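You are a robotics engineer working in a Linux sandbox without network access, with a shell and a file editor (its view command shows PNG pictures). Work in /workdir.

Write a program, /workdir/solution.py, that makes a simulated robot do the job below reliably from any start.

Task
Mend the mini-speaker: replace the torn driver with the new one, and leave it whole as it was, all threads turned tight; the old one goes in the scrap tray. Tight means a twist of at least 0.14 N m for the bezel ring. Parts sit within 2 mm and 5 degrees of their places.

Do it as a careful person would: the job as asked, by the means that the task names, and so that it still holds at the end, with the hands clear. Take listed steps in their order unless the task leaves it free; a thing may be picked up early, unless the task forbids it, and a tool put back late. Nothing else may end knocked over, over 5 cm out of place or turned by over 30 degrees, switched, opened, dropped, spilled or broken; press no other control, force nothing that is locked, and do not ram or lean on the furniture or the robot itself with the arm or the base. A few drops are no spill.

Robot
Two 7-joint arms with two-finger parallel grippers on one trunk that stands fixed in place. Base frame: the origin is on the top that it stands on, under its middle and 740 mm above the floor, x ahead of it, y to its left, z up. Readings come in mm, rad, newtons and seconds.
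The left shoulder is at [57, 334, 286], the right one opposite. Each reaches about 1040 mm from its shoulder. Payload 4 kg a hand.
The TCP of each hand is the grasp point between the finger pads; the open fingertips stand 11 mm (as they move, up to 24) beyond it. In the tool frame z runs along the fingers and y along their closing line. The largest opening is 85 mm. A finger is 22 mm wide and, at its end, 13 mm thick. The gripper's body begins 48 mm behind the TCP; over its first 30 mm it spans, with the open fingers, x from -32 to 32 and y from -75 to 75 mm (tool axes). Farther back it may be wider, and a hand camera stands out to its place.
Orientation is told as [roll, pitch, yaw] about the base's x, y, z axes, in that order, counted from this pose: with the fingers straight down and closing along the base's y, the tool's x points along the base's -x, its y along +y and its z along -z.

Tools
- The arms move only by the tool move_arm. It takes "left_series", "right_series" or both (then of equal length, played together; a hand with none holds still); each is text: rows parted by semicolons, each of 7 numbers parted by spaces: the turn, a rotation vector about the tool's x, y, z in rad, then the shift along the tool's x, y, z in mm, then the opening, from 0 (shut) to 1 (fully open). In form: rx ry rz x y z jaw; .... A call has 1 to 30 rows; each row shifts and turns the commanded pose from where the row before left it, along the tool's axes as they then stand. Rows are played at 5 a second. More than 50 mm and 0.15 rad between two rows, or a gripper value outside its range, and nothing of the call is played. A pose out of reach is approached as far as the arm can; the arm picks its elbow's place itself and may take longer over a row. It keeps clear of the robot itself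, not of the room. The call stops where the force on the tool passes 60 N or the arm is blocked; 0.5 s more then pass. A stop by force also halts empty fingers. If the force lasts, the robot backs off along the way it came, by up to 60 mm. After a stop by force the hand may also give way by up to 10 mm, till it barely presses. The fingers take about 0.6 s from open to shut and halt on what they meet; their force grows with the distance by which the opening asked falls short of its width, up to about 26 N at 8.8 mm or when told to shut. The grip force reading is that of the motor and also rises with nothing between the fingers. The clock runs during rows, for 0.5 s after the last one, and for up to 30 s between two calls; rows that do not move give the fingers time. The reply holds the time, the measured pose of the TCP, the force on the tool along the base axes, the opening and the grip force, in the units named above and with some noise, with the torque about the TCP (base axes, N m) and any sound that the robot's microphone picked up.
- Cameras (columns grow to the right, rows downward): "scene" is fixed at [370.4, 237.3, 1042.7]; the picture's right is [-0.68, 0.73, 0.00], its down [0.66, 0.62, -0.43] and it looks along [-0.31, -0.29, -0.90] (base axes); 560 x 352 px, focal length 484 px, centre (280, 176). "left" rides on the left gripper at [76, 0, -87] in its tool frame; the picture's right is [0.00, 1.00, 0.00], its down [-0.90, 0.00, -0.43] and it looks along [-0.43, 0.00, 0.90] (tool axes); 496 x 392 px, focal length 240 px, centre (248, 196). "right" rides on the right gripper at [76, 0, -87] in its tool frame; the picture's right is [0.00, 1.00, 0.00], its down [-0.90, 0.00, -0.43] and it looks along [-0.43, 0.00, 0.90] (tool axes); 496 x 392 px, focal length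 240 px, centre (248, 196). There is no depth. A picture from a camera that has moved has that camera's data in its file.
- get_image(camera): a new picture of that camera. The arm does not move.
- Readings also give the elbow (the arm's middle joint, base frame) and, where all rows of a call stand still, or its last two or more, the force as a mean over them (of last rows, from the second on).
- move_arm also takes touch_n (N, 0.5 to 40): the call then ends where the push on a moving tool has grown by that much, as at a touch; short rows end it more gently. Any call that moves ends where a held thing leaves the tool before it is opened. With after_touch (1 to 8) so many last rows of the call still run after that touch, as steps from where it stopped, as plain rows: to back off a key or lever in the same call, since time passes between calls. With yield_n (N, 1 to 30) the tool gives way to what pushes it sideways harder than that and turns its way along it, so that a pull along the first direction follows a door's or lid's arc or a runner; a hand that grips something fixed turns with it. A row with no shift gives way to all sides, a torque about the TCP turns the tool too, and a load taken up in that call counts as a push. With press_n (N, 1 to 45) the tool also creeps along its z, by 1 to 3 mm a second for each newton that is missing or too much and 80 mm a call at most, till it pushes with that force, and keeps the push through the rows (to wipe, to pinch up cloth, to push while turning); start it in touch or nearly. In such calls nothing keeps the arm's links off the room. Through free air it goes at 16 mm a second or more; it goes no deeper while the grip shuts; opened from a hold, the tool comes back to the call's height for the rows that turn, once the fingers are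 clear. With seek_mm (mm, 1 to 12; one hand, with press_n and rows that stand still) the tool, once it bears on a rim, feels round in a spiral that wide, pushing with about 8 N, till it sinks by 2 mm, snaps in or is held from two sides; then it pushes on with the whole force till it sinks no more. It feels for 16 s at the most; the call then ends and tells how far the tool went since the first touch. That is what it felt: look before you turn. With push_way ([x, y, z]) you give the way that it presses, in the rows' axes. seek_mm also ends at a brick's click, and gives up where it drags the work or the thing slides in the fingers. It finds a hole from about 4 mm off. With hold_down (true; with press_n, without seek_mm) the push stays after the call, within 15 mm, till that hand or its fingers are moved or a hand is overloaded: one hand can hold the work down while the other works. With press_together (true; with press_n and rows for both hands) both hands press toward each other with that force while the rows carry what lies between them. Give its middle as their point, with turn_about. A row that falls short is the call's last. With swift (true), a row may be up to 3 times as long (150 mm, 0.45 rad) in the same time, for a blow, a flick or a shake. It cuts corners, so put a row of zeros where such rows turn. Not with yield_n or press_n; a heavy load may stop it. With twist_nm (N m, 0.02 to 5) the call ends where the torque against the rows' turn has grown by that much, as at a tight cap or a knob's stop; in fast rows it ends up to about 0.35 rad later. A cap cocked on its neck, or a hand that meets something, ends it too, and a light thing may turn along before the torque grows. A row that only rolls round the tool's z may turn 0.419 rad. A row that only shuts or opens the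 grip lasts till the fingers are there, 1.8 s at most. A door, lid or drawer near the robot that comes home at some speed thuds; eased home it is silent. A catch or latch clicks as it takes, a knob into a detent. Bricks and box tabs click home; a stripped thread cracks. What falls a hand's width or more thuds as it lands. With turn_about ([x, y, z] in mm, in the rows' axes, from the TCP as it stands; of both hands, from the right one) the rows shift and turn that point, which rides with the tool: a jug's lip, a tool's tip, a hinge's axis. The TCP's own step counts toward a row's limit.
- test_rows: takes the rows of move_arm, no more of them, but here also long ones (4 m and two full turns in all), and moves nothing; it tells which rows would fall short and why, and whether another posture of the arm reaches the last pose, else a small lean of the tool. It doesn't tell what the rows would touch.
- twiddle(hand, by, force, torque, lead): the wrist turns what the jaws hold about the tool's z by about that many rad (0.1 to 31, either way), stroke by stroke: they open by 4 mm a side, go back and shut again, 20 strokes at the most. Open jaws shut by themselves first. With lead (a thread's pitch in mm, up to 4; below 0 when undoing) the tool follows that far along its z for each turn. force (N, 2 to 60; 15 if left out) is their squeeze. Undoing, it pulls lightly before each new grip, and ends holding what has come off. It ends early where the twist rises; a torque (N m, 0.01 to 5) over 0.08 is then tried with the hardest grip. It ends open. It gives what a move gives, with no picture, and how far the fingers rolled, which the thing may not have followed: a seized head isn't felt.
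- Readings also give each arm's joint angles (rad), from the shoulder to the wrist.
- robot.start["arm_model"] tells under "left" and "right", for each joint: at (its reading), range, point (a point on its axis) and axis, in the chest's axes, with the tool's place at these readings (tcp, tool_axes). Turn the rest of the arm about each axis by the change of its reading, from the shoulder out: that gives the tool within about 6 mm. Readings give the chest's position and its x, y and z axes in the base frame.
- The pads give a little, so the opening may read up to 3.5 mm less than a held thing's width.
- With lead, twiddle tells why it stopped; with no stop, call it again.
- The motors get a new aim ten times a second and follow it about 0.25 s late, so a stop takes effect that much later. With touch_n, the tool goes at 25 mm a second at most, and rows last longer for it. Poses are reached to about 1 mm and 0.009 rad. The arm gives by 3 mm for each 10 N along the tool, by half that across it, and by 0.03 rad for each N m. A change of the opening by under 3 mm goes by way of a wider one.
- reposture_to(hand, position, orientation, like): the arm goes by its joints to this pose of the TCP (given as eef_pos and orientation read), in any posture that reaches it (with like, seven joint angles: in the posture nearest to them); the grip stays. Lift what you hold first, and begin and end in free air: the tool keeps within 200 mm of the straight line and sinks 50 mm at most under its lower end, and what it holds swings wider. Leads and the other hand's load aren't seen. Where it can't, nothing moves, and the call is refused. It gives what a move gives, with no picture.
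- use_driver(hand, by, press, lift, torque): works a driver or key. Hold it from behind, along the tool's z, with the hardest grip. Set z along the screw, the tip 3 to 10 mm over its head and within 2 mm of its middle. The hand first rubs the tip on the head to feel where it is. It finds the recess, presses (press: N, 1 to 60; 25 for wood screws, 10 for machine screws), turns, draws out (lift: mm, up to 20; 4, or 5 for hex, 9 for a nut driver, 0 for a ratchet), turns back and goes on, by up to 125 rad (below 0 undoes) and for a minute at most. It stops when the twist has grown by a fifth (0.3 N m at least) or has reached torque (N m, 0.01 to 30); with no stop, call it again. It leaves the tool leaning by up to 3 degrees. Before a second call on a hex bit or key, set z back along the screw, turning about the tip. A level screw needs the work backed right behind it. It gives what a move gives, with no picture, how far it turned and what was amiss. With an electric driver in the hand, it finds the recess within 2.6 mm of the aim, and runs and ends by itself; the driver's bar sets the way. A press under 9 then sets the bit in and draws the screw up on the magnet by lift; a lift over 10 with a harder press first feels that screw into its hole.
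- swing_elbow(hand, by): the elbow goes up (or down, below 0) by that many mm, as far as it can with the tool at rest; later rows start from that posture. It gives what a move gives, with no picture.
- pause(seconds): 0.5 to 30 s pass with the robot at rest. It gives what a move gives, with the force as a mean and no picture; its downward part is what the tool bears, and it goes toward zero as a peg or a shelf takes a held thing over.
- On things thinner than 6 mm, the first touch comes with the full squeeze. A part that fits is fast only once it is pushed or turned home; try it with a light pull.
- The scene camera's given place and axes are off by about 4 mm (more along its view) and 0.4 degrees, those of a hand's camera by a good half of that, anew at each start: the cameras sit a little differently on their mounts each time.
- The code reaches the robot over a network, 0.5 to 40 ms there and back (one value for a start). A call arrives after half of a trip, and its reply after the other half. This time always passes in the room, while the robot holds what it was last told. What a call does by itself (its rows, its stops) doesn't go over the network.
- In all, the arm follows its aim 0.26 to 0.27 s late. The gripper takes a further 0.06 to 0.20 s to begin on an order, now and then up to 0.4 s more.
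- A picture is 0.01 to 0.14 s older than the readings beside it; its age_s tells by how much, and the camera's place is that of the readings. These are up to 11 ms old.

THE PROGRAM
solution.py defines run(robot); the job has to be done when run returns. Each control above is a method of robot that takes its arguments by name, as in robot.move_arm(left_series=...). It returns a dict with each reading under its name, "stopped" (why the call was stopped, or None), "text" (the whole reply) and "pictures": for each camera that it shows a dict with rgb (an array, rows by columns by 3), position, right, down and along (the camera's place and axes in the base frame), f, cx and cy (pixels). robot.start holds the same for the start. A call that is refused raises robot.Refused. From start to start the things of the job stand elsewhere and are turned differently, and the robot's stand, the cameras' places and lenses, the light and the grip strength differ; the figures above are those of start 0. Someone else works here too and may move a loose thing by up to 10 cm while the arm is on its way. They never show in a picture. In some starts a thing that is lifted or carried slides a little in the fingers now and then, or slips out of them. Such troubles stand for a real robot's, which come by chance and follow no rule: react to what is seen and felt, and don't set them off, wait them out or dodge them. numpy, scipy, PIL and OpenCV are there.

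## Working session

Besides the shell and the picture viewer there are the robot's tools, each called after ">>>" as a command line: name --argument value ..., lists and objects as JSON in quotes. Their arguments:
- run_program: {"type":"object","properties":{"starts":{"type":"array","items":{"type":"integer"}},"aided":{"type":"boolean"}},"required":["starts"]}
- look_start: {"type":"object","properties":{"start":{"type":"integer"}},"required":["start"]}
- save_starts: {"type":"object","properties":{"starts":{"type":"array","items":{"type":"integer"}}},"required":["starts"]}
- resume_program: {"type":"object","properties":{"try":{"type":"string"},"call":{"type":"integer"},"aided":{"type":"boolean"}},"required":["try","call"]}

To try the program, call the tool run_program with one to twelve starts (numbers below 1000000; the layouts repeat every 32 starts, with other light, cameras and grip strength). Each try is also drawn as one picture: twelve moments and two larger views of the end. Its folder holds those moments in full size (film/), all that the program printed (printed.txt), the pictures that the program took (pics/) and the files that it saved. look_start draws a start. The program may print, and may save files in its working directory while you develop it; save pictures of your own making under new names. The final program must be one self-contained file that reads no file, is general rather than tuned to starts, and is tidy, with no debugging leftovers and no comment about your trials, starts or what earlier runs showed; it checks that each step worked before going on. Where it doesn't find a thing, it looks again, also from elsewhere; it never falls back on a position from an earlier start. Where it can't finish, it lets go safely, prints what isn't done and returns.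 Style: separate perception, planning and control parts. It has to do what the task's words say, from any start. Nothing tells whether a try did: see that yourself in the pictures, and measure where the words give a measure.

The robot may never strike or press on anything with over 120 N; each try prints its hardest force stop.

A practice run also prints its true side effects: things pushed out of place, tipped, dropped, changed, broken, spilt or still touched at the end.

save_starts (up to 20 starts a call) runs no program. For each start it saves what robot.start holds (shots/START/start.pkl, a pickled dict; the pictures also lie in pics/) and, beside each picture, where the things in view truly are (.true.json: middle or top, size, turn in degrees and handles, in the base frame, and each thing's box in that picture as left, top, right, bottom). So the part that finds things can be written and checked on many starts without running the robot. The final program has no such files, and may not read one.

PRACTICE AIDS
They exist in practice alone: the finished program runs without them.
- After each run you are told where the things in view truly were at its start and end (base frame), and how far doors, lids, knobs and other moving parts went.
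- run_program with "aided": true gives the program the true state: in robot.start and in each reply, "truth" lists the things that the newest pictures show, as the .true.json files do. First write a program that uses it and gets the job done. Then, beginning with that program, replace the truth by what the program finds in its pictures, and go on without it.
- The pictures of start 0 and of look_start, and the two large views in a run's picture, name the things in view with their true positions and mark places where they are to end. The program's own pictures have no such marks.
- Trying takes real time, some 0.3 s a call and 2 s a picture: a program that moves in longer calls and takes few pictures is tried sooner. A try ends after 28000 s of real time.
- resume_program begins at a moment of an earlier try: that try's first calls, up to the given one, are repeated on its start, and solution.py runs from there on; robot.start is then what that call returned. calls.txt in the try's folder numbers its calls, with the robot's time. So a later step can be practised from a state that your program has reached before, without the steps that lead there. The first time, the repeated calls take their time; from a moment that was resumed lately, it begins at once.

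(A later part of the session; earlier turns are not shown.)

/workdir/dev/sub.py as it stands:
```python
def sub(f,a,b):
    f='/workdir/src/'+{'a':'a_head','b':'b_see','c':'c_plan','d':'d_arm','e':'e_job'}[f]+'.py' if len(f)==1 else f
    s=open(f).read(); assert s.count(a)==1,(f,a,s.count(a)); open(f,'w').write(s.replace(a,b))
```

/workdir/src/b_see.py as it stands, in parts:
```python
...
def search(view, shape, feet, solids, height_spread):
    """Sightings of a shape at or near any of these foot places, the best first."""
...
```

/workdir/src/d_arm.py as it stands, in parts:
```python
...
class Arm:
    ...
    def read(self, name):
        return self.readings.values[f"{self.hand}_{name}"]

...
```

```bash
cd /workdir; awk '$1>440' runs/049_start120/notes.txt | grep -v look | cut -c1-150; echo; awk '$1>440' runs/049_start121/notes.txt | grep -v look | cut -c1-150
```

```text
 461.9 gauge 11.74 10.09 3.37
 461.9 ring [ 29.92 125.79  97.46] 4.01
 473.1 turned -1.03 True 0.00 12.77 2.34 [-0.1, -0.3, 1.8] 42.30
 479.5 turned -0.01 True 0.01 12.78 2.36 [-1.0, -1.6, 6.2] 34.20
 490.7 turned 0.35 False -0.04 12.43 2.67 [3.0, -2.4, 36.9] 49.00
 510.7 gauge 12.43 10.92 2.71
 510.7 ring [ 28.91 133.49  97.25] 4.01
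 518.6 turned -0.32 True -0.07 12.75 2.37 [-0.5, -0.5, 3.5] 42.40
 525.7 turned -0.01 True 0.01 12.76 2.39 [1.4, -2.0, 7.7] 35.30
 532.3 turned 0.00 True 0.02 12.76 2.39 [0.1, 0.6, 3.2] 43.00
 541.0 turned -0.20 False 0.05 12.96 2.20 [0.0, -4.7, 37.7] 47.20
 541.0 NOTE holds 0.00 0.20 False 2.20
 558.4 gauge 12.96 13.44 2.20
 558.4 ring [ 26.67 140.13  97.07] 4.01
 564.2 turned -0.07 True 0.00 13.03 2.13 [0.5, -0.3, 3.9] 43.00
 570.9 turned -0.01 True 0.01 13.03 2.13 [0.5, -1.1, 6.2] 42.20
 577.6 turned 0.01 True 0.01 13.03 2.15 [0.1, -0.7, 5.5] 42.40
 584.4 turned -0.01 True 0.01 13.04 2.15 [-0.7, 0.0, 1.2] 44.60
 584.4 NOTE holds 0.01 0.01 True 2.15
 587.0 gauge 13.04 12.18 2.16
 591.0 done screw the bezel ring tight
 592.3 NOTE end th 2.16

 445.7 gauge 7.88 7.99 7.30
 445.7 ring [81.34 90.03 98.62] 4.01
 449.9 turned -3.52 False 0.01 11.40 3.82 [-0.7, -2.9, 12.1] 43.60
 468.0 gauge 11.40 11.76 3.82
 468.0 ring [81.31 91.96 97.74] 4.01
 480.1 turned -1.10 True 0.02 12.50 2.71 [0.1, -1.3, 4.1] 42.50
 489.1 turned -0.25 True 0.07 12.75 2.51 [0.1, -2.8, 3.7] 40.20
 495.0 turned 0.01 True 0.02 12.74 2.51 [1.4, -2.0, 5.4] 40.50
 503.6 turned -0.20 False -0.01 12.94 2.32 [-0.4, -2.7, 34.2] 44.80
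 503.6 NOTE holds 0.01 0.20 False 2.32
 522.4 gauge 12.94 12.60 2.32
 522.4 ring [80.66 94.91 97.46] 4.01
 533.6 turned -1.03 True 0.03 13.97 1.29 [-0.4, -0.4, 2.1] 42.10
 539.6 turned -0.01 True 0.02 13.98 1.29 [0.2, -2.4, 3.3] 42.00
 545.7 turned 0.00 True -0.01 13.97 1.31 [-0.1, -1.2, 4.2] 42.20
 551.7 turned -0.01 True 0.02 13.98 1.31 [0.4, -0.5, 5.1] 42.50
 551.7 NOTE holds 0.00 0.01 True 1.31
 554.9 gauge 13.98 13.86 1.31
 558.2 done screw the bezel ring tight
 559.4 NOTE end th 1.31
```

```bash
cd /workdir; cat dev/tr.sh; sh dev/tr.sh 049_start120 458 592 260 | cut -c1-260
```

```text
# tr.sh run t0 t1
awk -v a=$2 -v b=$3 '$1>=a && $1<=b' runs/$1/trace.txt | sed "s/{'touch_n': \(.\)}/T\1/; s/stopped in row/row/; s/(.* hand): //; s/{}//; s/, / /g" | cut -c1-${4:-150}
458.6 r [30.3 126.1 98.3] [-0.003 -0.005 0.696] F [0.6 -0.1 1.2] M 0.0 w 43.2 el 579 q [ 1.1  0.8 -0.9  1.7  0.8  1.   1.5] T3 row 1 the force on the tool changed by as much as was a 
459.7 r [30.3 125.9 98.0] [0.0 -0.007 0.697] F [1.1 0.2 7.5] M -0.02 w 43.5 el 580 q [ 1.1  0.8 -0.9  1.8  0.8  1.   1.5]   
461.2 r [30.1 126.2 97.9] [-0.003 -0.007 0.697] F [1.4 -2.1 15.5] M -0.02 w 44.0 el 584 q [ 1.1  0.8 -0.9  1.7  0.8  1.   1.5]   
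461.9 r [30.2 126.1 98.0] [-0.002 -0.007 0.697] F [1.7 -1.6 12.6] M -0.03 w 44.0 el 582 q [ 1.1  0.8 -0.9  1.7  0.8  1.   1.5]   
463.6 r [29.3 127.0 97.2] [-0.008 -0.008 0.698] F [0.6 -5.3 34.4] M -0.03 w 46.4 el 581 q [ 1.1  0.8 -0.9  1.7  0.8  1.   1.5]   
464.4 r [29.4 127.0 97.1] [-0.008 -0.01 0.698] F [0.7 -3.5 35.6] M 0.0 w 46.7 el 581 q [ 1.1  0.8 -0.9  1.7  0.8  1.   1.5]   
465.7 r [29.6 126.8 97.2] [-0.003 -0.009 0.698] F [0.8 -4.0 38.2] M -0.05 w 46.3 el 578 q [ 1.1  0.8 -0.9  1.7  0.8  1.   1.5]   
466.4 r [29.6 126.9 97.2] [-0.003 -0.009 0.698] F [0.2 -3.0 38.0] M 0.01 w 46.3 el 578 q [ 1.1  0.8 -0.9  1.7  0.8  1.   1.5]   
467.1 r [29.8 126.6 97.2] [0.0 -0.011 0.7] F [1.0 -2.2 37.7] M 0.01 w 46.3 el 582 q [ 1.1  0.8 -0.9  1.8  0.8  1.   1.5]   
473.1 r [29.8 126.0 98.0] [0.007 -0.002 -0.33] F [-0.1 -0.3 1.8] M 0.0 w 42.3 el 609 q [ 1.2  0.7 -0.6  1.8  0.5  0.9  0.7] {'twist_nm': 0.17} row 28 the torque grew by the amount asked; the command 
475.3 r [29.5 125.6 97.1] [0.004 -0.002 -0.328] F [1.2 -7.0 30.5] M 0.01 w 46.2 el 610 q [ 1.2  0.7 -0.6  1.8  0.5  0.9  0.7]   
476.2 r [29.4 125.8 96.9] [0.004 -0.002 -0.328] F [1.5 -7.9 36.0] M 0.01 w 46.3 el 610 q [ 1.2  0.7 -0.6  1.8  0.5  0.9  0.7]   
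477.2 r [29.5 126.1 96.9] [0.002 -0.002 -0.328] F [1.2 -7.7 37.9] M 0.14 w 46.3 el 609 q [ 1.2  0.7 -0.6  1.8  0.5  0.9  0.7]   
477.9 r [29.2 125.6 96.9] [0.007 0.0 -0.332] F [1.4 -6.3 37.6] M 0.12 w 46.6 el 609 q [ 1.2  0.7 -0.6  1.8  0.5  0.9  0.7]   
478.6 r [29.2 125.3 96.9] [0.011 0.0 -0.33] F [1.3 -7.2 37.8] M -0.03 w 46.6 el 609 q [ 1.2  0.7 -0.6  1.8  0.6  0.8  0.7]   
479.5 r [28.0 124.5 99.2] [0.012 0.004 -0.339] F [-1.0 -1.6 6.2] M 0.01 w 34.2 el 611 q [ 1.2  0.7 -0.6  1.8  0.5  0.8  0.7] {'twist_nm': 0.3} row 2 the torque grew by the amount asked; the commande 
482.0 r [28.4 126.3 95.8] [0.032 -0.001 -0.338] F [0.9 -6.8 27.6] M -0.05 w 47.0 el 610 q [ 1.2  0.7 -0.6  1.8  0.6  0.8  0.7]   
483.1 r [28.6 127.8 95.1] [0.04 -0.002 -0.34] F [1.2 -6.3 31.2] M -0.07 w 49.0 el 614 q [ 1.2  0.7 -0.6  1.8  0.6  0.8  0.6]   
484.0 r [28.8 127.4 94.3] [0.051 0.0 -0.34] F [0.6 -6.5 34.4] M -0.06 w 49.6 el 614 q [ 1.2  0.7 -0.6  1.8  0.6  0.8  0.6]   
485.3 r [28.7 127.2 94.1] [0.058 0.004 -0.341] F [0.2 -5.6 35.1] M -0.03 w 49.6 el 614 q [ 1.2  0.7 -0.6  1.8  0.6  0.8  0.6]   
486.6 r [28.5 127.1 94.0] [0.063 0.004 -0.34] F [0.8 -3.1 36.8] M -0.23 w 49.0 el 614 q [ 1.2  0.7 -0.6  1.8  0.6  0.8  0.6]   
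490.7 r [30.1 127.3 94.1] [0.064 -0.009 0.007] F [3.0 -2.4 36.9] M -0.04 w 49.0 el 609 q [ 1.2  0.7 -0.7  1.8  0.7  0.8  0.9] {'twist_nm': 0.17}  
493.1 r [29.9 125.8 96.2] [0.043 -0.005 0.007] F [1.9 0.7 16.3] M -0.02 w 45.1 el 606 q [ 1.2  0.7 -0.7  1.8  0.6  0.8  0.9]   
494.5 r [29.4 124.8 96.8] [0.037 -0.002 0.007] F [-1.0 0.1 0.0] M 0.01 w 54.5 el 606 q [ 1.2  0.7 -0.7  1.8  0.6  0.8  0.9]  row 3 the held thing left the tool; the commanded pose  
495.7 r [29.3 125.5 97.0] [0.038 -0.002 0.007] F [0.2 -0.7 5.4] M -0.01 w 43.6 el 607 q [ 1.2  0.7 -0.7  1.8  0.6  0.8  0.9]   
497.1 r [30.3 124.3 108.8] [0.037 -0.002 0.007] F [0.1 -0.1 0.7] M 0.0 w 42.7 el 612 q [ 1.2  0.7 -0.7  1.8  0.6  0.9  1. ]   
498.7 r [29.3 125.4 115.5] [0.0 0.002 0.698] F [0.8 -1.0 0.6] M -0.02 w 42.7 el 587 q [ 1.1  0.8 -0.9  1.7  0.7  1.   1.6]   
499.4 r [29.2 125.4 115.5] [0.0 0.002 0.696] F [-0.3 -0.4 0.6] M 0.0 w 42.7 el 587 q [ 1.1  0.8 -0.9  1.7  0.7  1.   1.6]   
500.5 r [29.5 134.6 115.6] [0.0 0.004 0.696] F [0.0 -0.1 -0.6] M 0.01 w 42.7 el 585 q [ 1.1  0.8 -0.9  1.7  0.7  1.   1.6]   
501.2 r [29.5 134.3 115.5] [0.0 0.002 0.696] F [0.2 0.0 0.1] M -0.01 w 42.7 el 585 q [ 1.1  0.8 -0.9  1.7  0.7  1.   1.6]   
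502.4 r [28.4 132.7 112.9] [-0.004 -0.005 0.703] F [0.6 0.1 1.1] M 0.03 w 42.7 el 583 q [ 1.1  0.8 -0.9  1.7  0.7  1.   1.6]   
503.3 r [28.6 134.0 106.9] [0.0 0.002 0.694] F [0.3 -0.2 0.4] M 0.01 w 42.7 el 581 q [ 1.1  0.8 -0.9  1.7  0.7  1.   1.6] T3  
504.2 r [28.8 132.8 100.7] [0.0 0.002 0.694] F [-0.2 0.0 -0.4] M -0.01 w 42.7 el 579 q [ 1.1  0.8 -0.9  1.7  0.8  1.   1.6] T3  
504.9 r [28.7 134.0 100.2] [0.0 0.002 0.702] F [0.1 0.7 -0.1] M 0.0 w 42.7 el 577 q [ 1.1  0.8 -0.9  1.7  0.8  1.   1.6] T4  
505.7 r [28.8 133.9 98.0] [0.0 0.0 0.703] F [0.3 -0.1 0.4] M 0.05 w 42.7 el 577 q [ 1.1  0.8 -0.9  1.7  0.8  1.   1.6] T3  
506.6 r [28.6 133.6 98.0] [0.002 0.0 0.703] F [-0.7 -0.4 -0.1] M -0.04 w 42.7 el 577 q [ 1.1  0.8 -0.9  1.7  0.8  1.   1.6] T3 row 1 the force on the tool changed by as much as was a 
507.8 r [28.4 133.9 97.8] [-0.001 -0.004 0.703] F [0.2 -2.7 10.8] M -0.05 w 43.7 el 572 q [ 1.1  0.8 -0.9  1.7  0.8  1.   1.6]   
508.5 r [28.3 134.1 97.7] [-0.001 -0.004 0.703] F [0.2 -3.2 12.8] M 0.01 w 43.7 el 572 q [ 1.1  0.8 -0.9  1.7  0.8  1.   1.6]   
509.2 r [28.3 134.5 97.7] [-0.001 -0.005 0.703] F [1.9 -2.2 14.9] M -0.04 w 43.7 el 576 q [ 1.1  0.8 -0.9  1.7  0.8  1.   1.6]   
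510.0 r [28.3 134.5 97.7] [-0.001 -0.005 0.703] F [-0.5 -2.4 14.4] M -0.02 w 43.7 el 576 q [ 1.1  0.8 -0.9  1.7  0.8  1.   1.6]   
510.7 r [28.4 134.4 97.8] [-0.001 -0.004 0.703] F [0.5 -1.8 12.8] M 0.02 w 43.6 el 578 q [ 1.1  0.8 -0.9  1.7  0.8  1.   1.6]   
513.0 r [27.5 135.0 97.1] [-0.007 -0.011 0.7] F [-1.3 -4.7 32.7] M -0.03 w 45.5 el 574 q [ 1.1  0.8 -0.9  1.7  0.8  1.   1.5]   
514.0 r [27.5 134.9 97.0] [-0.005 -0.014 0.7] F [1.4 -4.6 35.1] M 0.01 w 46.5 el 578 q [ 1.1  0.8 -0.9  1.7  0.8  1.   1.5]   
514.7 r [27.6 134.7 96.9] [-0.002 -0.016 0.7] F [1.4 -3.6 37.4] M 0.01 w 46.7 el 578 q [ 1.1  0.8 -0.9  1.7  0.8  1.   1.5]   
515.4 r [27.8 134.6 96.9] [0.0 -0.014 0.7] F [0.5 -3.7 37.8] M -0.01 w 46.7 el 577 q [ 1.1  0.8 -0.9  1.7  0.8  1.   1.5]   
516.2 r [28.3 134.4 96.9] [0.003 -0.016 0.7] F [2.0 -2.6 37.0] M 0.0 w 46.7 el 577 q [ 1.1  0.8 -0.9  1.7  0.8  1.   1.5]   
518.6 r [28.6 134.5 97.8] [0.005 -0.007 0.377] F [-0.5 -0.5 3.5] M -0.07 w 42.4 el 588 q [ 1.1  0.8 -0.8  1.7  0.7  0.9  1.3] {'twist_nm': 0.17} row 10 the torque grew by the amount asked; the command 
521.1 r [27.4 136.5 97.0] [0.012 -0.014 0.379] F [1.1 -4.4 28.9] M -0.01 w 45.7 el 589 q [ 1.1  0.8 -0.8  1.7  0.7  0.9  1.3]   
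522.0 r [27.4 136.7 96.7] [0.012 -0.015 0.379] F [-0.4 -4.6 34.6] M -0.01 w 46.6 el 588 q [ 1.1  0.8 -0.8  1.7  0.7  0.9  1.3]   
523.3 r [27.2 136.8 96.8] [0.01 -0.017 0.379] F [1.5 -4.4 37.3] M -0.03 w 46.4 el 590 q [ 1.1  0.8 -0.8  1.7  0.7  0.9  1.3]   
524.1 r [27.4 136.4 96.6] [0.016 -0.018 0.379] F [-0.4 -3.3 38.0] M -0.02 w 47.0 el 587 q [ 1.1  0.8 -0.8  1.7  0.7  0.9  1.3]   
524.8 r [27.4 136.2 96.6] [0.018 -0.019 0.379] F [1.6 -3.4 37.4] M 0.0 w 47.0 el 589 q [ 1.1  0.8 -0.8  1.7  0.7  0.9  1.3]   
525.7 r [28.1 135.9 99.2] [0.014 -0.014 0.373] F [1.4 -2.0 7.7] M 0.01 w 35.3 el 590 q [ 1.1  0.8 -0.8  1.7  0.7  0.9  1.3] {'twist_nm': 0.3} row 2 the torque grew by the amount asked; the commande 
527.6 r [27.2 138.1 97.0] [0.014 -0.017 0.375] F [1.0 -3.6 25.4] M -0.06 w 45.4 el 588 q [ 1.1  0.8 -0.8  1.7  0.7  0.9  1.3]   
529.3 r [27.3 137.9 96.7] [0.019 -0.021 0.375] F [0.3 -5.5 35.7] M 0.0 w 45.9 el 589 q [ 1.1  0.8 -0.8  1.7  0.7  0.9  1.3]   
530.0 r [27.3 137.9 96.6] [0.021 -0.023 0.375] F [1.9 -5.2 36.9] M 0.01 w 46.1 el 589 q [ 1.1  0.8 -0.8  1.7  0.7  0.9  1.3]   
530.8 r [27.5 137.5 96.6] [0.026 -0.023 0.375] F [1.1 -5.3 38.9] M 0.01 w 46.9 el 590 q [ 1.1  0.8 -0.8  1.7  0.7  0.9  1.3]   
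531.5 r [27.6 137.3 96.6] [0.028 -0.023 0.375] F [0.7 -4.1 36.6] M 0.01 w 46.3 el 590 q [ 1.1  0.8 -0.8  1.7  0.7  0.9  1.3]   
532.3 r [27.5 137.9 98.6] [0.03 -0.022 0.377] F [0.1 0.6 3.2] M 0.02 w 43.0 el 591 q [ 1.1  0.8 -0.8  1.7  0.7  0.9  1.3] {'twist_nm': 0.17} row 2 the torque grew by the amount asked; the commande 
534.8 r [27.2 139.0 96.9] [0.018 -0.024 0.378] F [0.8 -6.7 32.2] M -0.04 w 46.4 el 588 q [ 1.2  0.8 -0.8  1.7  0.7  0.9  1.3]   
535.7 r [27.3 138.6 96.7] [0.023 -0.024 0.377] F [1.9 -5.0 34.1] M 0.01 w 46.9 el 588 q [ 1.1  0.8 -0.8  1.7  0.7  0.9  1.3]   
537.0 r [27.3 138.6 96.8] [0.023 -0.028 0.377] F [1.1 -5.7 37.7] M -0.05 w 45.8 el 592 q [ 1.2  0.8 -0.8  1.7  0.7  0.9  1.3]   
537.8 r [27.2 138.6 96.8] [0.025 -0.028 0.377] F [1.5 -4.7 36.9] M -0.01 w 45.8 el 592 q [ 1.2  0.8 -0.8  1.7  0.7  0.9  1.2]   
538.5 r [27.4 138.6 96.8] [0.028 -0.026 0.377] F [1.4 -4.5 38.5] M 0.05 w 46.3 el 591 q [ 1.1  0.8 -0.8  1.7  0.7  0.9  1.2]   
541.0 r [27.3 138.1 96.6] [0.033 -0.021 0.178] F [0.0 -4.7 37.7] M 0.05 w 47.2 el 599 q [ 1.2  0.8 -0.8  1.7  0.7  0.9  1.1] {'twist_nm': 0.17}  
543.0 r [28.1 135.2 97.0] [0.037 -0.016 0.176] F [0.5 -0.3 11.0] M 0.0 w 44.8 el 597 q [ 1.2  0.7 -0.8  1.8  0.7  0.9  1.1]   
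543.9 r [28.1 135.2 97.2] [0.033 -0.015 0.176] F [0.5 -0.6 9.0] M 0.0 w 44.3 el 598 q [ 1.2  0.7 -0.8  1.8  0.7  0.9  1.1]   
544.9 r [28.1 134.5 97.4] [0.035 -0.014 0.176] F [-0.4 1.2 2.9] M -0.04 w 44.0 el 597 q [ 1.2  0.7 -0.8  1.8  0.7  0.9  1.1]   
545.8 r [28.6 133.4 98.3] [0.037 -0.016 0.176] F [-0.4 0.0 0.2] M 0.05 w 58.3 el 600 q [ 1.2  0.7 -0.8  1.8  0.7  0.9  1.1]  row 3 the held thing left the tool; the commanded pose  
547.0 r [28.6 132.5 109.3] [0.033 -0.014 0.176] F [-1.1 -0.2 0.0] M -0.02 w 43.1 el 602 q [ 1.1  0.7 -0.8  1.8  0.7  0.9  1.1]   
548.4 r [28.6 134.0 115.8] [0.002 -0.003 0.7] F [0.1 -0.7 0.9] M 0.05 w 43.1 el 584 q [ 1.1  0.8 -0.9  1.7  0.7  1.   1.6]   
549.1 r [28.6 133.8 115.9] [0.002 -0.004 0.696] F [0.2 0.2 0.2] M 0.02 w 43.1 el 584 q [ 1.1  0.8 -0.9  1.7  0.7  1.   1.6]   
550.3 r [26.1 140.2 115.8] [-0.007 0.002 0.698] F [0.2 0.6 0.0] M 0.01 w 43.1 el 579 q [ 1.1  0.8 -0.9  1.7  0.7  1.1  1.6]   
551.0 r [26.2 140.1 115.8] [-0.007 0.002 0.698] F [0.0 0.7 -0.4] M 0.02 w 43.1 el 579 q [ 1.1  0.8 -0.9  1.7  0.7  1.   1.6]   
552.2 r [26.5 140.1 111.3] [0.005 0.003 0.698] F [-0.1 -0.6 0.1] M -0.01 w 43.1 el 578 q [ 1.1  0.8 -0.9  1.7  0.7  1.   1.6]   
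553.2 r [27.0 140.2 105.6] [0.005 0.003 0.698] F [1.0 -0.4 0.2] M 0.0 w 43.1 el 579 q [ 1.1  0.8 -0.9  1.7  0.7  1.   1.6] T3  
554.1 r [26.2 140.3 101.1] [0.002 -0.004 0.698] F [0.6 0.4 0.5] M 0.01 w 43.1 el 575 q [ 1.1  0.8 -0.9  1.7  0.8  1.   1.6] T3  
554.9 r [26.1 140.8 97.6] [0.002 -0.004 0.698] F [0.0 0.7 0.8] M 0.01 w 43.1 el 574 q [ 1.1  0.8 -0.9  1.7  0.8  1.   1.6] T3  
555.8 r [26.0 140.6 97.6] [0.0 -0.004 0.698] F [-0.6 -0.2 -0.6] M -0.02 w 43.1 el 574 q [ 1.1  0.8 -0.9  1.7  0.8  1.   1.6] T3 row 1 the force on the tool changed by as much as was a 
556.9 r [26.0 140.7 97.4] [0.002 -0.005 0.698] F [0.1 -0.6 10.0] M -0.03 w 43.7 el 574 q [ 1.1  0.8 -0.9  1.7  0.8  1.   1.6]   
557.6 r [25.8 140.8 97.2] [0.0 -0.007 0.698] F [-0.9 -2.1 13.5] M 0.0 w 44.1 el 572 q [ 1.1  0.8 -0.9  1.7  0.8  1.   1.6]   
558.4 r [25.8 140.9 97.2] [0.0 -0.007 0.698] F [0.0 -0.8 13.7] M -0.02 w 44.1 el 572 q [ 1.1  0.8 -0.9  1.7  0.8  1.   1.6]   
559.9 r [25.5 141.9 96.9] [-0.007 -0.004 0.7] F [-1.3 -5.2 32.9] M -0.03 w 45.9 el 572 q [ 1.1  0.8 -0.9  1.7  0.8  1.   1.6]   
560.9 r [25.5 141.9 96.8] [-0.007 -0.006 0.7] F [-1.2 -5.7 35.2] M 0.0 w 46.6 el 572 q [ 1.1  0.8 -0.9  1.7  0.8  1.   1.6]   
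561.6 r [25.7 141.7 96.7] [-0.005 -0.007 0.7] F [0.5 -4.4 37.1] M -0.02 w 47.0 el 575 q [ 1.1  0.8 -0.9  1.7  0.8  1.   1.6]   
562.3 r [25.8 141.5 96.7] [-0.002 -0.009 0.7] F [0.6 -3.0 37.8] M 0.01 w 47.0 el 573 q [ 1.1  0.8 -0.9  1.7  0.8  1.   1.5]   
563.1 r [25.8 141.5 96.7] [-0.002 -0.009 0.7] F [2.2 -3.7 37.5] M 0.01 w 47.0 el 572 q [ 1.1  0.8 -0.9  1.7  0.8  1.   1.5]   
564.2 r [26.1 141.4 97.9] [-0.003 -0.009 0.63] F [0.5 -0.3 3.9] M 0.0 w 43.0 el 574 q [ 1.1  0.8 -0.9  1.7  0.7  1.   1.5] {'twist_nm': 0.17} row 4 the torque grew by the amount asked; the commande 
566.1 r [25.3 142.5 96.9] [-0.009 -0.012 0.63] F [0.1 -5.8 28.0] M -0.05 w 45.6 el 577 q [ 1.1  0.8 -0.9  1.7  0.8  1.   1.5]   
567.3 r [25.1 142.7 96.7] [-0.01 -0.013 0.63] F [1.2 -5.0 34.3] M -0.04 w 46.0 el 577 q [ 1.1  0.8 -0.9  1.7  0.8  1.   1.5]   
568.0 r [25.1 142.6 96.6] [-0.009 -0.015 0.63] F [1.4 -3.9 36.0] M -0.03 w 46.7 el 577 q [ 1.1  0.8 -0.9  1.7  0.8  1.   1.5]   
568.7 r [25.1 142.6 96.5] [-0.009 -0.017 0.63] F [2.1 -4.1 39.5] M 0.01 w 47.2 el 577 q [ 1.1  0.8 -0.9  1.7  0.8  1.   1.5]   
570.0 r [25.5 142.0 96.8] [-0.002 -0.018 0.63] F [1.7 -3.7 38.4] M -0.04 w 45.4 el 578 q [ 1.1  0.8 -0.9  1.7  0.8  1.   1.5]   
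570.9 r [25.5 141.8 98.1] [-0.002 -0.015 0.623] F [0.5 -1.1 6.2] M 0.01 w 42.2 el 578 q [ 1.1  0.8 -0.9  1.7  0.8  1.   1.5] {'twist_nm': 0.3} row 2 the torque grew by the amount asked; the commande 
573.4 r [24.9 143.6 97.2] [-0.005 -0.017 0.626] F [0.8 -5.2 26.7] M 0.02 w 45.6 el 578 q [ 1.1  0.8 -0.9  1.7  0.8  1.   1.5]   
574.5 r [24.7 143.9 96.9] [-0.007 -0.019 0.626] F [1.2 -5.0 34.4] M -0.04 w 46.2 el 575 q [ 1.1  0.8 -0.9  1.7  0.8  1.   1.5]   
575.2 r [24.6 143.9 96.9] [-0.005 -0.019 0.627] F [0.3 -4.2 35.3] M -0.02 w 46.2 el 575 q [ 1.1  0.8 -0.9  1.7  0.8  1.   1.5]   
576.0 r [24.7 143.8 96.8] [-0.005 -0.021 0.627] F [1.3 -3.4 38.9] M 0.01 w 47.0 el 575 q [ 1.1  0.8 -0.9  1.7  0.8  1.   1.5]   
576.7 r [24.8 143.7 96.9] [-0.003 -0.021 0.627] F [0.6 -3.3 38.2] M 0.01 w 46.8 el 576 q [ 1.1  0.8 -0.9  1.7  0.8  1.   1.5]   
577.6 r [24.8 143.4 97.9] [-0.003 -0.019 0.633] F [0.1 -0.7 5.5] M 0.01 w 42.4 el 576 q [ 1.1  0.8 -0.9  1.7  0.8  1.   1.5] {'twist_nm': 0.17} row 3 the torque grew by the amount asked; the commande 
579.6 r [24.2 144.8 97.1] [-0.011 -0.019 0.634] F [0.9 -5.4 27.4] M -0.02 w 45.6 el 578 q [ 1.1  0.8 -0.9  1.7  0.8  1.   1.5]   
580.7 r [24.2 144.8 96.8] [-0.009 -0.023 0.634] F [0.2 -5.6 35.5] M -0.05 w 46.4 el 575 q [ 1.1  0.8 -0.9  1.7  0.8  1.   1.5]   
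581.4 r [24.2 144.9 96.7] [-0.009 -0.023 0.635] F [0.3 -5.0 37.6] M -0.01 w 46.7 el 575 q [ 1.1  0.8 -0.9  1.7  0.8  1.   1.5]   
582.2 r [24.4 144.7 96.7] [-0.007 -0.024 0.635] F [0.5 -4.9 36.4] M -0.01 w 47.0 el 578 q [ 1.1  0.8 -0.9  1.7  0.8  1.   1.5]   
583.4 r [24.7 144.1 96.7] [0.0 -0.025 0.636] F [-0.1 -3.7 38.9] M -0.03 w 45.9 el 577 q [ 1.1  0.8 -0.9  1.7  0.8  1.   1.5]   
584.4 r [24.3 144.3 98.1] [0.001 -0.032 0.628] F [-0.7 0.0 1.2] M 0.01 w 44.6 el 579 q [ 1.1  0.8 -0.9  1.7  0.8  1.   1.5] {'twist_nm': 0.17} row 3 the torque grew by the amount asked; the commande 
585.5 r [24.4 144.5 97.6] [-0.004 -0.03 0.632] F [0.6 -3.1 12.8] M 0.03 w 44.3 el 578 q [ 1.1  0.8 -0.9  1.7  0.8  1.   1.5]   
586.2 r [24.4 144.5 97.6] [-0.002 -0.03 0.63] F [1.1 -2.1 12.1] M 0.01 w 44.3 el 578 q [ 1.1  0.8 -0.9  1.7  0.8  1.   1.5]   
587.0 r [24.6 144.5 97.5] [0.0 -0.03 0.632] F [-0.6 -1.7 14.2] M 0.0 w 44.3 el 578 q [ 1.1  0.8 -0.9  1.7  0.8  1.   1.5]   
588.1 r [24.6 144.4 97.7] [0.0 -0.029 0.63] F [-1.0 0.1 6.7] M 0.01 w 43.9 el 578 q [ 1.1  0.8 -0.9  1.7  0.8  1.   1.5]   
588.8 r [24.7 144.3 97.8] [0.0 -0.029 0.63] F [1.2 0.6 5.1] M 0.03 w 43.9 el 580 q [ 1.1  0.8 -0.9  1.7  0.8  1.   1.5]   
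589.9 r [23.9 142.7 99.0] [-0.002 -0.029 0.63] F [0.2 0.7 0.2] M 0.0 w 43.2 el 581 q [ 1.1  0.8 -0.9  1.7  0.8  1.   1.5]  row 3 the held thing left the tool; the commanded pose  
591.0 r [24.5 142.6 110.1] [-0.002 -0.029 0.63] F [0.8 0.0 -0.3] M 0.0 w 43.2 el 585 q [ 1.1  0.8 -0.9  1.7  0.7  1.   1.5]   
```

```bash
cd /workdir; cat > dev/e24.py <<'EOF'
import glob,re,sys
for f in sorted([f for a in sys.argv[1:] for f in glob.glob(f'runs/{a}*')]):
    try: L=open(f+'/notes.txt').read().split('\n')
    except OSError: continue
    k=[i for i,l in enumerate(L) if 'done fit the bezel' in l]
    if not k or not any('done screw' in l for l in L): continue
    L=L[k[-1]:]
    g=[l.split() for l in L if ' gauge ' in l]
    th0=float(g[0][4]); end=float([l for l in L if 'end th' in l][0].split()[-1])
    res=[]
    for l in L:
        m=re.search(r'turned (\S+) (True|False) (\S+) (\S+) (\S+)',l)
        if m and (th0-float(m[5])>11.3 or m[2]=='True'): res.append('%.2f%s'%(th0-float(m[5]),'!' if m[2]=='True' else ''))
    print(f[5:].ljust(13),'%.2f'%(th0-end),'cnt',g[-1][2],'gauge',g[-1][3],' '.join(res))
EOF
python3 dev/e24.py 043 044 048 049
```

```text
043_start2    13.79 cnt 13.93 gauge 14.69 11.33 11.65 13.81! 13.81! 13.79! 13.79!
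043_start43   12.64 cnt 12.74 gauge 15.53 11.31 11.64 12.46! 12.59! 12.57! 12.64!
043_start44   13.77 cnt 13.93 gauge 15.95 11.64 13.79! 13.79! 13.77! 13.77!
043_start45   13.78 cnt 13.93 gauge 18.05 11.61 13.78! 13.79! 13.79! 13.79!
043_start46   13.79 cnt 13.94 gauge 12.60 11.80 13.81! 13.81! 13.79! 13.79!
043_start47   13.77 cnt 13.02 gauge 28.52 11.52 12.22 13.79! 13.79! 13.77! 13.77!
043_start48   12.58 cnt 12.66 gauge 30.61 11.31 12.37! 12.67 12.32 12.39! 12.60! 12.58! 12.60!
043_start49   13.79 cnt 14.17 gauge 26.42 11.90 13.79! 13.79! 13.79! 13.79!
043_start51   13.79 cnt 14.04 gauge 27.26 12.06 13.81! 13.81! 13.79! 13.79!
043_start54   12.58 cnt 12.74 gauge 14.69 11.64 12.60! 12.60! 12.58! 12.58!
043_start8    12.60 cnt 12.69 gauge 13.86 11.31 11.64 12.35! 12.58! 12.58! 12.58!
044_start20   13.76 cnt 13.87 gauge 12.18 11.35 12.97 13.77! 13.77! 13.76! 13.76!
044_start52   12.92 cnt 12.99 gauge 15.95 11.36 12.93! 12.93! 12.92! 12.92!
044_start64   13.79 cnt 13.87 gauge 14.69 11.38 11.71 13.81! 13.81! 13.79! 13.81!
044_start65   13.79 cnt 13.93 gauge 15.53 12.17 13.81! 13.81! 13.79! 13.79!
044_start67   12.64 cnt 12.67 gauge 13.02 11.38 11.68 12.40! 12.64! 12.62! 12.62!
044_start68   12.58 cnt 12.66 gauge 13.02 11.36 11.67 12.34! 12.56! 12.56! 12.56!
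044_start69   13.77 cnt 13.88 gauge 36.48 11.34 11.66 13.79! 13.79! 13.77! 13.79!
044_start70   13.77 cnt 13.87 gauge 15.53 11.34 12.18 13.26 13.79! 13.79! 13.77! 13.77!
044_start71   12.59 cnt 14.52 gauge 15.95 11.66 12.34! 12.59! 12.57! 12.59!
044_start73   12.59 cnt 12.67 gauge 12.60 11.35 11.71 12.59! 12.61! 12.61! 12.61!
044_start74   13.16 cnt 13.31 gauge 12.60 11.61 13.16! 13.16! 13.14! 13.16!
044_start78   13.76 cnt 13.91 gauge 13.86 11.31 11.82 13.25 13.77! 13.77! 13.76! 13.76!
048_start102  12.59 cnt 12.66 gauge 50.30 11.35 12.32! 12.59! 12.57! 12.59!
048_start105  13.78 cnt 13.94 gauge 14.28 13.14 13.80! 13.80! 13.78! 13.78!
048_start110  13.59 cnt 13.70 gauge 14.69 11.32 11.67 13.59! 13.59! 13.58! 13.59!
048_start46   12.50 cnt 12.65 gauge 12.18 11.76 12.25! 12.50! 12.48! 12.48!
048_start69   12.82 cnt 12.93 gauge 10.92 11.32 11.65 12.84! 12.86! 12.84! 12.82!
048_start70   12.57 cnt 12.65 gauge 12.60 11.35 12.22 12.38! 12.59! 12.55! 12.57!
048_start78   13.63 cnt 14.17 gauge 11.76 13.63! 13.63! 13.63! 13.63!
048_start86   13.54 cnt 13.59 gauge 13.02 11.39 13.56! 13.56! 13.52! 13.52!
048_start87   13.78 cnt 13.91 gauge 25.59 11.65 13.78! 13.80! 13.78! 13.78!
048_start91   13.79 cnt 14.01 gauge 31.45 11.57 13.79! 13.77! 13.79! 13.79!
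048_start93   13.77 cnt 13.88 gauge 28.94 11.36 11.67 13.80! 13.80! 13.78! 13.78!
048_start95   13.75 cnt 13.91 gauge 40.25 11.31 11.97 13.23 13.78! 13.78! 13.75! 13.77!
049_start111  13.80 cnt 13.74 gauge 28.94 11.59 13.80! 13.80! 13.80! 13.80 13.80!
049_start112  13.79 cnt 13.88 gauge 11.76 11.33 12.60 13.79! 13.81! 13.77! 13.77!
049_start113  12.44 cnt 12.55 gauge 9.67 11.32 12.37! 12.44 12.42! 12.46!
049_start114  13.79 cnt 13.93 gauge 13.86 11.62 13.79! 13.79! 13.79! 13.79!
049_start115  13.79 cnt 13.91 gauge 26.42 11.31 12.17 13.79! 13.79! 13.79! 13.79!
049_start116  12.85 cnt 12.90 gauge 21.82 11.40 12.85! 12.85! 12.83! 12.85!
049_start117  13.79 cnt 13.97 gauge 16.79 11.59 13.79! 13.79! 13.79! 13.79!
049_start118  12.58 cnt 12.70 gauge 13.86 11.64 12.36! 12.58! 12.57! 12.58!
049_start119  12.56 cnt 12.68 gauge 13.86 11.31 11.66 12.32! 12.58! 12.56! 12.58!
049_start120  12.90 cnt 13.04 gauge 12.18 11.36 11.69 12.72! 12.70! 12.39 12.69! 12.67! 12.67! 12.86 12.93! 12.93! 12.91! 12.91!
049_start121  13.77 cnt 13.98 gauge 13.86 12.37! 12.57! 12.57! 12.76 13.79! 13.79! 13.77! 13.77!
049_start122  12.59 cnt 12.48 gauge 209.05 11.35 11.66 12.41! 12.60! 12.59! 12.59 12.59!
```

```bash
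cd /workdir; ls -t dev | head -100 | tr '\n' ' '; echo; ls /workdir; grep -l -i "thread" dev/* 2>/dev/null | head -20; grep -h -i -o "sound[^/]*" runs/04[3489]*/trace.txt | sort | uniq -c | sort -rn | head
```

```text
e24.py ed51.py ed50.py e23.py m2.png e22.py m1.png p8.py e21.py rep.py p7.py leaf.py p6.py elb.py p5.py e20.py p4.py e19.py capcases.pkl e18.py e17.py e16.py slides.py hard.py p3.py p2.py e15.py moves.py sm.py p1.py post.py e14.py hooks.py e13.py seat.pkl vis.py e12.py e11.py show.py ed2.py ed1.py e10.py e9.py p7a.py p7e.py p7d.py p7c.py cv.py p7b.py th.py e8.py tr.sh e7.py e6.py e5.py lim.pkl e4.py sub.py e3.py replay.py build.sh e2.py e1.py collect1.py prof.py ov.py lay.py t13.py t12.py t11.py t10.py t9.py t8.py t7.py t6.py t5.py t4.py lib0.py last.sh t3.py t2.py t1.py mont.py 
__pycache__
dev
pics
runs
shots
solution.py
src
src_bak048
src_bak1
start0
dev/ed1.py
dev/ed2.py
dev/ed50.py
dev/p6.py
dev/p7a.py
```

```bash
cd /workdir; sh dev/tr.sh 049_start122 490 550 200; grep -h -i -o -E "(click|crack|thud|heard|micro)[^/]{0,60}" runs/04[3489]*/trace.txt | sort | uniq -c | sort -rn | head
```

```text
490.4 l [35.8 -145.1 97.5] [0.005 0.0 2.96] F [-0.6 5.0 37.5] M -0.02 w 44.2 el 624 q [ 1.7  0.6  0.1  1.7 -0.1  0.8 -1.4]   
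491.1 l [35.9 -144.6 97.5] [0.009 0.002 2.96] F [-0.8 3.7 37.7] M -0.03 w 44.2 el 626 q [ 1.7  0.6  0.1  1.7 -0.1  0.8 -1.4]   
491.9 l [35.9 -144.6 97.5] [0.009 0.002 2.96] F [0.4 3.5 35.9] M 0.0 w 44.2 el 626 q [ 1.7  0.6  0.1  1.7 -0.1  0.8 -1.4]   
496.2 l [36.0 -144.8 96.9] [0.002 0.018 2.253] F [0.4 -0.4 -0.6] M -0.03 w 56.4 el 625 q [ 1.6  0.6 -0.1  1.7  0.1  0.8 -0.8] {'twist_nm': 0.17} row 20 the torque grew by the amount asked; the command
498.4 l [36.0 -146.5 97.3] [0.001 0.019 2.253] F [1.2 5.9 27.7] M 0.02 w 44.8 el 625 q [ 1.6  0.6 -0.1  1.7  0.1  0.8 -0.8]   
500.1 l [36.0 -146.8 97.3] [0.001 0.021 2.253] F [0.3 6.8 34.0] M -0.03 w 44.8 el 627 q [ 1.6  0.6 -0.1  1.7  0.1  0.8 -0.8]   
500.8 l [36.0 -146.9 97.2] [0.001 0.021 2.251] F [-1.3 7.5 37.3] M 0.03 w 44.8 el 627 q [ 1.6  0.6 -0.1  1.7  0.1  0.8 -0.8]   
501.6 l [36.5 -146.6 97.1] [0.007 0.022 2.252] F [0.7 6.9 38.2] M 0.07 w 45.1 el 624 q [ 1.6  0.6 -0.1  1.7  0.1  0.8 -0.8]   
502.3 l [36.6 -146.5 97.4] [0.01 0.021 2.251] F [1.5 6.4 38.9] M -0.02 w 45.1 el 627 q [ 1.6  0.6 -0.1  1.7  0.1  0.8 -0.8]   
504.7 l [36.2 -147.5 98.3] [0.002 0.026 2.037] F [1.1 1.4 2.0] M 0.02 w 42.5 el 624 q [ 1.5  0.6 -0.2  1.7  0.1  0.8 -0.6] {'twist_nm': 0.3} row 7 the torque grew by the amount asked; the commanded 
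507.4 l [36.2 -151.7 97.0] [0.026 0.04 2.037] F [2.2 2.4 25.3] M -0.02 w 45.7 el 626 q [ 1.5  0.6 -0.2  1.7  0.1  0.7 -0.6]   
508.5 l [37.0 -151.8 96.7] [0.035 0.04 2.033] F [2.2 3.6 31.4] M -0.13 w 45.7 el 626 q [ 1.5  0.6 -0.2  1.7  0.1  0.7 -0.6]   
509.5 l [37.1 -151.9 96.6] [0.037 0.042 2.033] F [2.8 5.1 37.7] M -0.1 w 45.7 el 626 q [ 1.5  0.6 -0.2  1.7  0.1  0.7 -0.6]   
510.2 l [37.2 -151.6 96.6] [0.04 0.044 2.033] F [1.5 3.8 36.6] M -0.1 w 45.7 el 628 q [ 1.5  0.6 -0.2  1.7  0.1  0.7 -0.6]   
511.0 l [37.2 -151.6 96.5] [0.042 0.043 2.035] F [3.7 4.0 38.6] M -0.08 w 45.7 el 628 q [ 1.5  0.6 -0.2  1.7  0.1  0.7 -0.6]   
514.8 l [35.5 -149.1 96.6] [0.056 0.027 2.213] F [1.5 1.1 3.8] M 0.02 w 41.6 el 631 q [ 1.5  0.6 -0.1  1.7  0.1  0.7 -0.7] {'twist_nm': 0.17} row 11 the torque grew by the amount asked; the commande 
517.3 l [36.1 -150.5 96.2] [0.067 0.031 2.208] F [3.0 7.6 25.7] M -0.12 w 39.7 el 628 q [ 1.5  0.6 -0.1  1.8  0.1  0.7 -0.7]   
519.2 l [34.6 -151.8 92.5] [0.084 0.04 2.206] F [-0.8 3.3 27.5] M -0.19 w 48.2 el 631 q [ 1.5  0.6 -0.1  1.8  0.1  0.7 -0.7]   
520.5 l [34.8 -151.6 88.5] [0.089 0.042 2.208] F [2.0 1.6 2.6] M -0.04 w 44.9 el 626 q [ 1.5  0.6 -0.1  1.8  0.1  0.7 -0.7]  row 3 the held thing left the tool; the commanded pose i 
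522.6 l [34.5 -153.4 79.9] [0.083 0.049 2.206] F [0.0 -0.2 11.8] M -0.03 w 49.2 el 623 q [ 1.5  0.6 -0.1  1.8  0.1  0.6 -0.7]   
525.1 l [35.1 -152.3 64.3] [0.079 0.044 2.206] F [1.5 1.5 5.7] M 0.01 w 47.5 el 615 q [ 1.5  0.7 -0.1  1.8  0.1  0.6 -0.7]   
525.8 l [35.3 -152.5 64.7] [0.084 0.049 2.203] F [0.6 0.8 3.5] M -0.02 w 49.3 el 619 q [ 1.5  0.7 -0.1  1.8  0.1  0.6 -0.7]  row 2 the held thing left the tool; the commanded pose i 
529.4 l [35.2 -152.7 64.7] [0.084 0.051 2.201] F [0.6 1.1 3.7] M -0.01 w 49.3 el 619 q [ 1.5  0.7 -0.1  1.8  0.1  0.6 -0.7]   
532.1 l [34.4 -154.7 57.6] [0.094 0.056 2.206] F [0.6 0.9 12.9] M -0.02 w 51.7 el 613 q [ 1.5  0.7 -0.1  1.8  0.1  0.6 -0.7]   
533.8 l [34.1 -156.5 51.2] [0.1 0.058 2.205] F [-0.7 1.6 20.4] M -0.03 w 55.9 el 608 q [ 1.5  0.7 -0.1  1.8  0.1  0.5 -0.7]   
535.2 l [33.9 -156.9 50.0] [0.11 0.059 2.202] F [0.9 4.2 30.3] M -0.03 w 56.7 el 609 q [ 1.5  0.7 -0.1  1.8  0.1  0.5 -0.7]   
536.1 l [33.9 -157.2 49.5] [0.117 0.063 2.203] F [0.5 6.6 37.1] M -0.08 w 57.1 el 609 q [ 1.5  0.7 -0.1  1.8  0.1  0.5 -0.7]   
536.9 l [34.0 -157.5 49.6] [0.117 0.063 2.203] F [0.3 5.7 36.9] M -0.09 w 57.1 el 609 q [ 1.5  0.7 -0.1  1.8  0.1  0.5 -0.7]   
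537.8 l [34.4 -157.3 51.4] [0.108 0.063 2.199] F [1.8 1.8 7.0] M 0.01 w 55.8 el 609 q [ 1.5  0.7 -0.1  1.8  0.1  0.5 -0.7] {'twist_nm': 0.17} row 3 the torque grew by the amount asked; the commanded 
538.8 l [34.3 -157.5 51.3] [0.106 0.063 2.201] F [1.5 2.7 11.8] M 0.0 w 55.8 el 612 q [ 1.5  0.7 -0.1  1.8  0.1  0.5 -0.7]   
539.5 l [34.3 -157.7 51.0] [0.108 0.065 2.201] F [0.1 3.2 13.0] M 0.01 w 56.4 el 612 q [ 1.5  0.7 -0.1  1.8  0.1  0.5 -0.7]   
540.3 l [34.3 -157.8 51.1] [0.108 0.065 2.199] F [0.1 3.3 13.6] M 0.01 w 56.4 el 612 q [ 1.5  0.7 -0.1  1.8  0.1  0.5 -0.7]   
541.0 l [34.2 -157.8 50.6] [0.108 0.066 2.201] F [0.8 2.4 14.9] M -0.03 w 56.4 el 612 q [ 1.5  0.7 -0.1  1.8  0.1  0.5 -0.7]   
541.8 l [34.2 -157.7 50.6] [0.112 0.068 2.199] F [0.3 2.1 13.4] M 0.04 w 56.4 el 612 q [ 1.5  0.7 -0.1  1.8  0.1  0.5 -0.7]   
542.7 l [34.6 -156.8 51.8] [0.115 0.07 2.199] F [-0.2 -1.0 7.1] M -0.06 w 56.3 el 613 q [ 1.5  0.7 -0.1  1.8  0.1  0.5 -0.7]   
543.5 l [34.9 -156.5 52.3] [0.114 0.068 2.199] F [1.4 -0.2 4.7] M 0.04 w 55.2 el 614 q [ 1.5  0.7 -0.1  1.8  0.1  0.5 -0.7]   
544.8 l [35.5 -157.3 57.4] [0.124 0.07 2.199] F [1.8 3.1 10.6] M -0.03 w 76.4 el 614 q [ 1.5  0.7 -0.2  1.8  0.1  0.5 -0.7]   
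546.9 l [36.0 -153.7 67.7] [0.121 0.066 2.199] F [1.2 1.1 2.7] M -0.03 w 79.2 el 620 q [ 1.5  0.7 -0.2  1.8  0.1  0.5 -0.7]   
548.3 l [35.2 -153.4 200.0] [0.121 0.07 2.201] F [-0.8 -0.5 0.2] M -0.01 w 75.6 el 668 q [ 1.4  0.4 -0.2  1.7  0.   0.9 -0.7]   
```

```bash
cd /workdir; cat dev/th.py | head -40; ls runs | tr '\n' ' ' | sed 's/_start/:/g' | cut -c1-3000; grep -n -i "thread" dev/p6.py dev/p7a.py dev/ed1.py dev/ed2.py | cut -c1-220 | head -30
```

```text
import sys,re,glob,pickle,numpy as np
for f in sorted([f for a in sys.argv[1:] for f in glob.glob(f'runs/{a}*')],key=lambda f:(f[:8],int(f.split('start')[-1]))):
    try: L=pickle.load(open(f+'/log.pkl','rb'))
    except OSError: continue
    ev=[(float(m[1]),float(m[2]),m[3]) for m in re.finditer(r'([\d.]+) turned (\S+) (True|False)',open(f+'/notes.txt').read())]
    o=[];prev=None;tot=0
    for e in L:
        if e['stack'][-1:]!=['bezel ring'] or 'new driver' not in e['stack']: continue
        T={t['name']:t for t in e['truth']}
        if 'bezel ring' not in T or 'mini-speaker body' not in T: continue
        r,b=T['bezel ring']['yaw'],T['mini-speaker body']['yaw']
        if prev:
            s=[x for x in ev if prev[2]<x[0]<e['time']]; cmd=sum(x[1] for x in s)
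            d=np.radians(r-b-prev[0]+prev[1]); d=(d-cmd-1+np.pi)%(2*np.pi)+cmd+1-np.pi; tot+=d
            if s: o.append('%.2f%s>%.2f(b%d)'%(-cmd,'!'*(s[-1][2]=='True'),-d,(b-prev[1]+180)%360-180))
        prev=(r,b,e['time'])
    print(f[5:],'total %.2f'%-tot,' '.join(o))
002:1 004:8 005:8 006:8 007:8 008:8 009:8 010:8 011:3 011:8 012:8 013:8 014:8 015:8 016:8 017:8 018:8 019:0 019:10 019:14 019:6 020:8 021:2 021:3 021:8 022:3 023:3 024:3 025:3 026:0 026:1 026:2 026:3 026:4 026:8 027:0 027:1 027:2 027:3 027:5 027:6 027:7 027:9 028:7 029:5 030:10 030:11 030:7 030:9 031:10 031:7 032:10 032:11 032:7 032:9 033:10 033:11 033:7 034:0 034:10 034:11 034:7 034:9 035:0 035:10 035:11 035:12 035:13 035:7 036:15 036:16 036:17 036:19 036:22 037:14 037:3 037:4 037:8 038:14 038:18 038:3 038:4 039:14 039:18 040:18 040:20 041:18 041:20 041:21 041:23 041:24 041:25 041:26 041:27 041:28 041:29 041:30 041:31 042:0 042:1 042:10 042:2 042:20 042:3 042:4 042:5 042:6 042:7 042:8 042:9 043:2 043:20 043:43 043:44 043:45 043:46 043:47 043:48 043:49 043:51 043:54 043:8 044:20 044:52 044:64 044:65 044:67 044:68 044:69 044:70 044:71 044:73 044:74 044:78 045:78 046:78 047:78 048:102 048:105 048:110 048:46 048:69 048:70 048:78 048:86 048:87 048:91 048:93 048:95 049:111 049:112 049:113 049:114 049:115 049:116 049:117 049:118 049:119 049:120 049:121 049:122 
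dev/p6.py:31:            raise Setback("the ring is still on its thread")
dev/p6.py:40:            raise Setback("the ring is still on its thread")
dev/p7a.py:25:        arm.play([[0,0,-sense*s/2,0,0,-sense*s/2*THREAD_PITCH/6.283]]*2)
dev/ed1.py:4:sub('a','THREAD_LENGTH = 14.2     # rad from tight to free','THREAD_LENGTH = 12.6     # rad from where the thread takes to where it is tight\nSPEAKER_WEIGHT = 2.4')
dev/ed1.py:66:        self.ring_fast = True      # whether the ring is on its thread
dev/ed2.py:94:            raise Setback("the ring is still on its thread")
dev/ed2.py:159:    FREE_RUN = THREAD_LENGTH - 1.2   # up to here the ring runs free
dev/ed2.py:160:    OVERRUN = 2.2        # turned beyond the thread's end, to be sure that the ring is off
dev/ed2.py:166:        self.depth = THREAD_LENGTH   # how far the ring is turned down its thread
dev/ed2.py:206:        depth = THREAD_LENGTH - (height - self.tight_height) / THREAD_PITCH * 2 * math.pi
dev/ed2.py:225:                    self.depth = THREAD_LENGTH
dev/ed2.py:260:            # The thread binds only after some slack, so the ring is set well past that slack.
```

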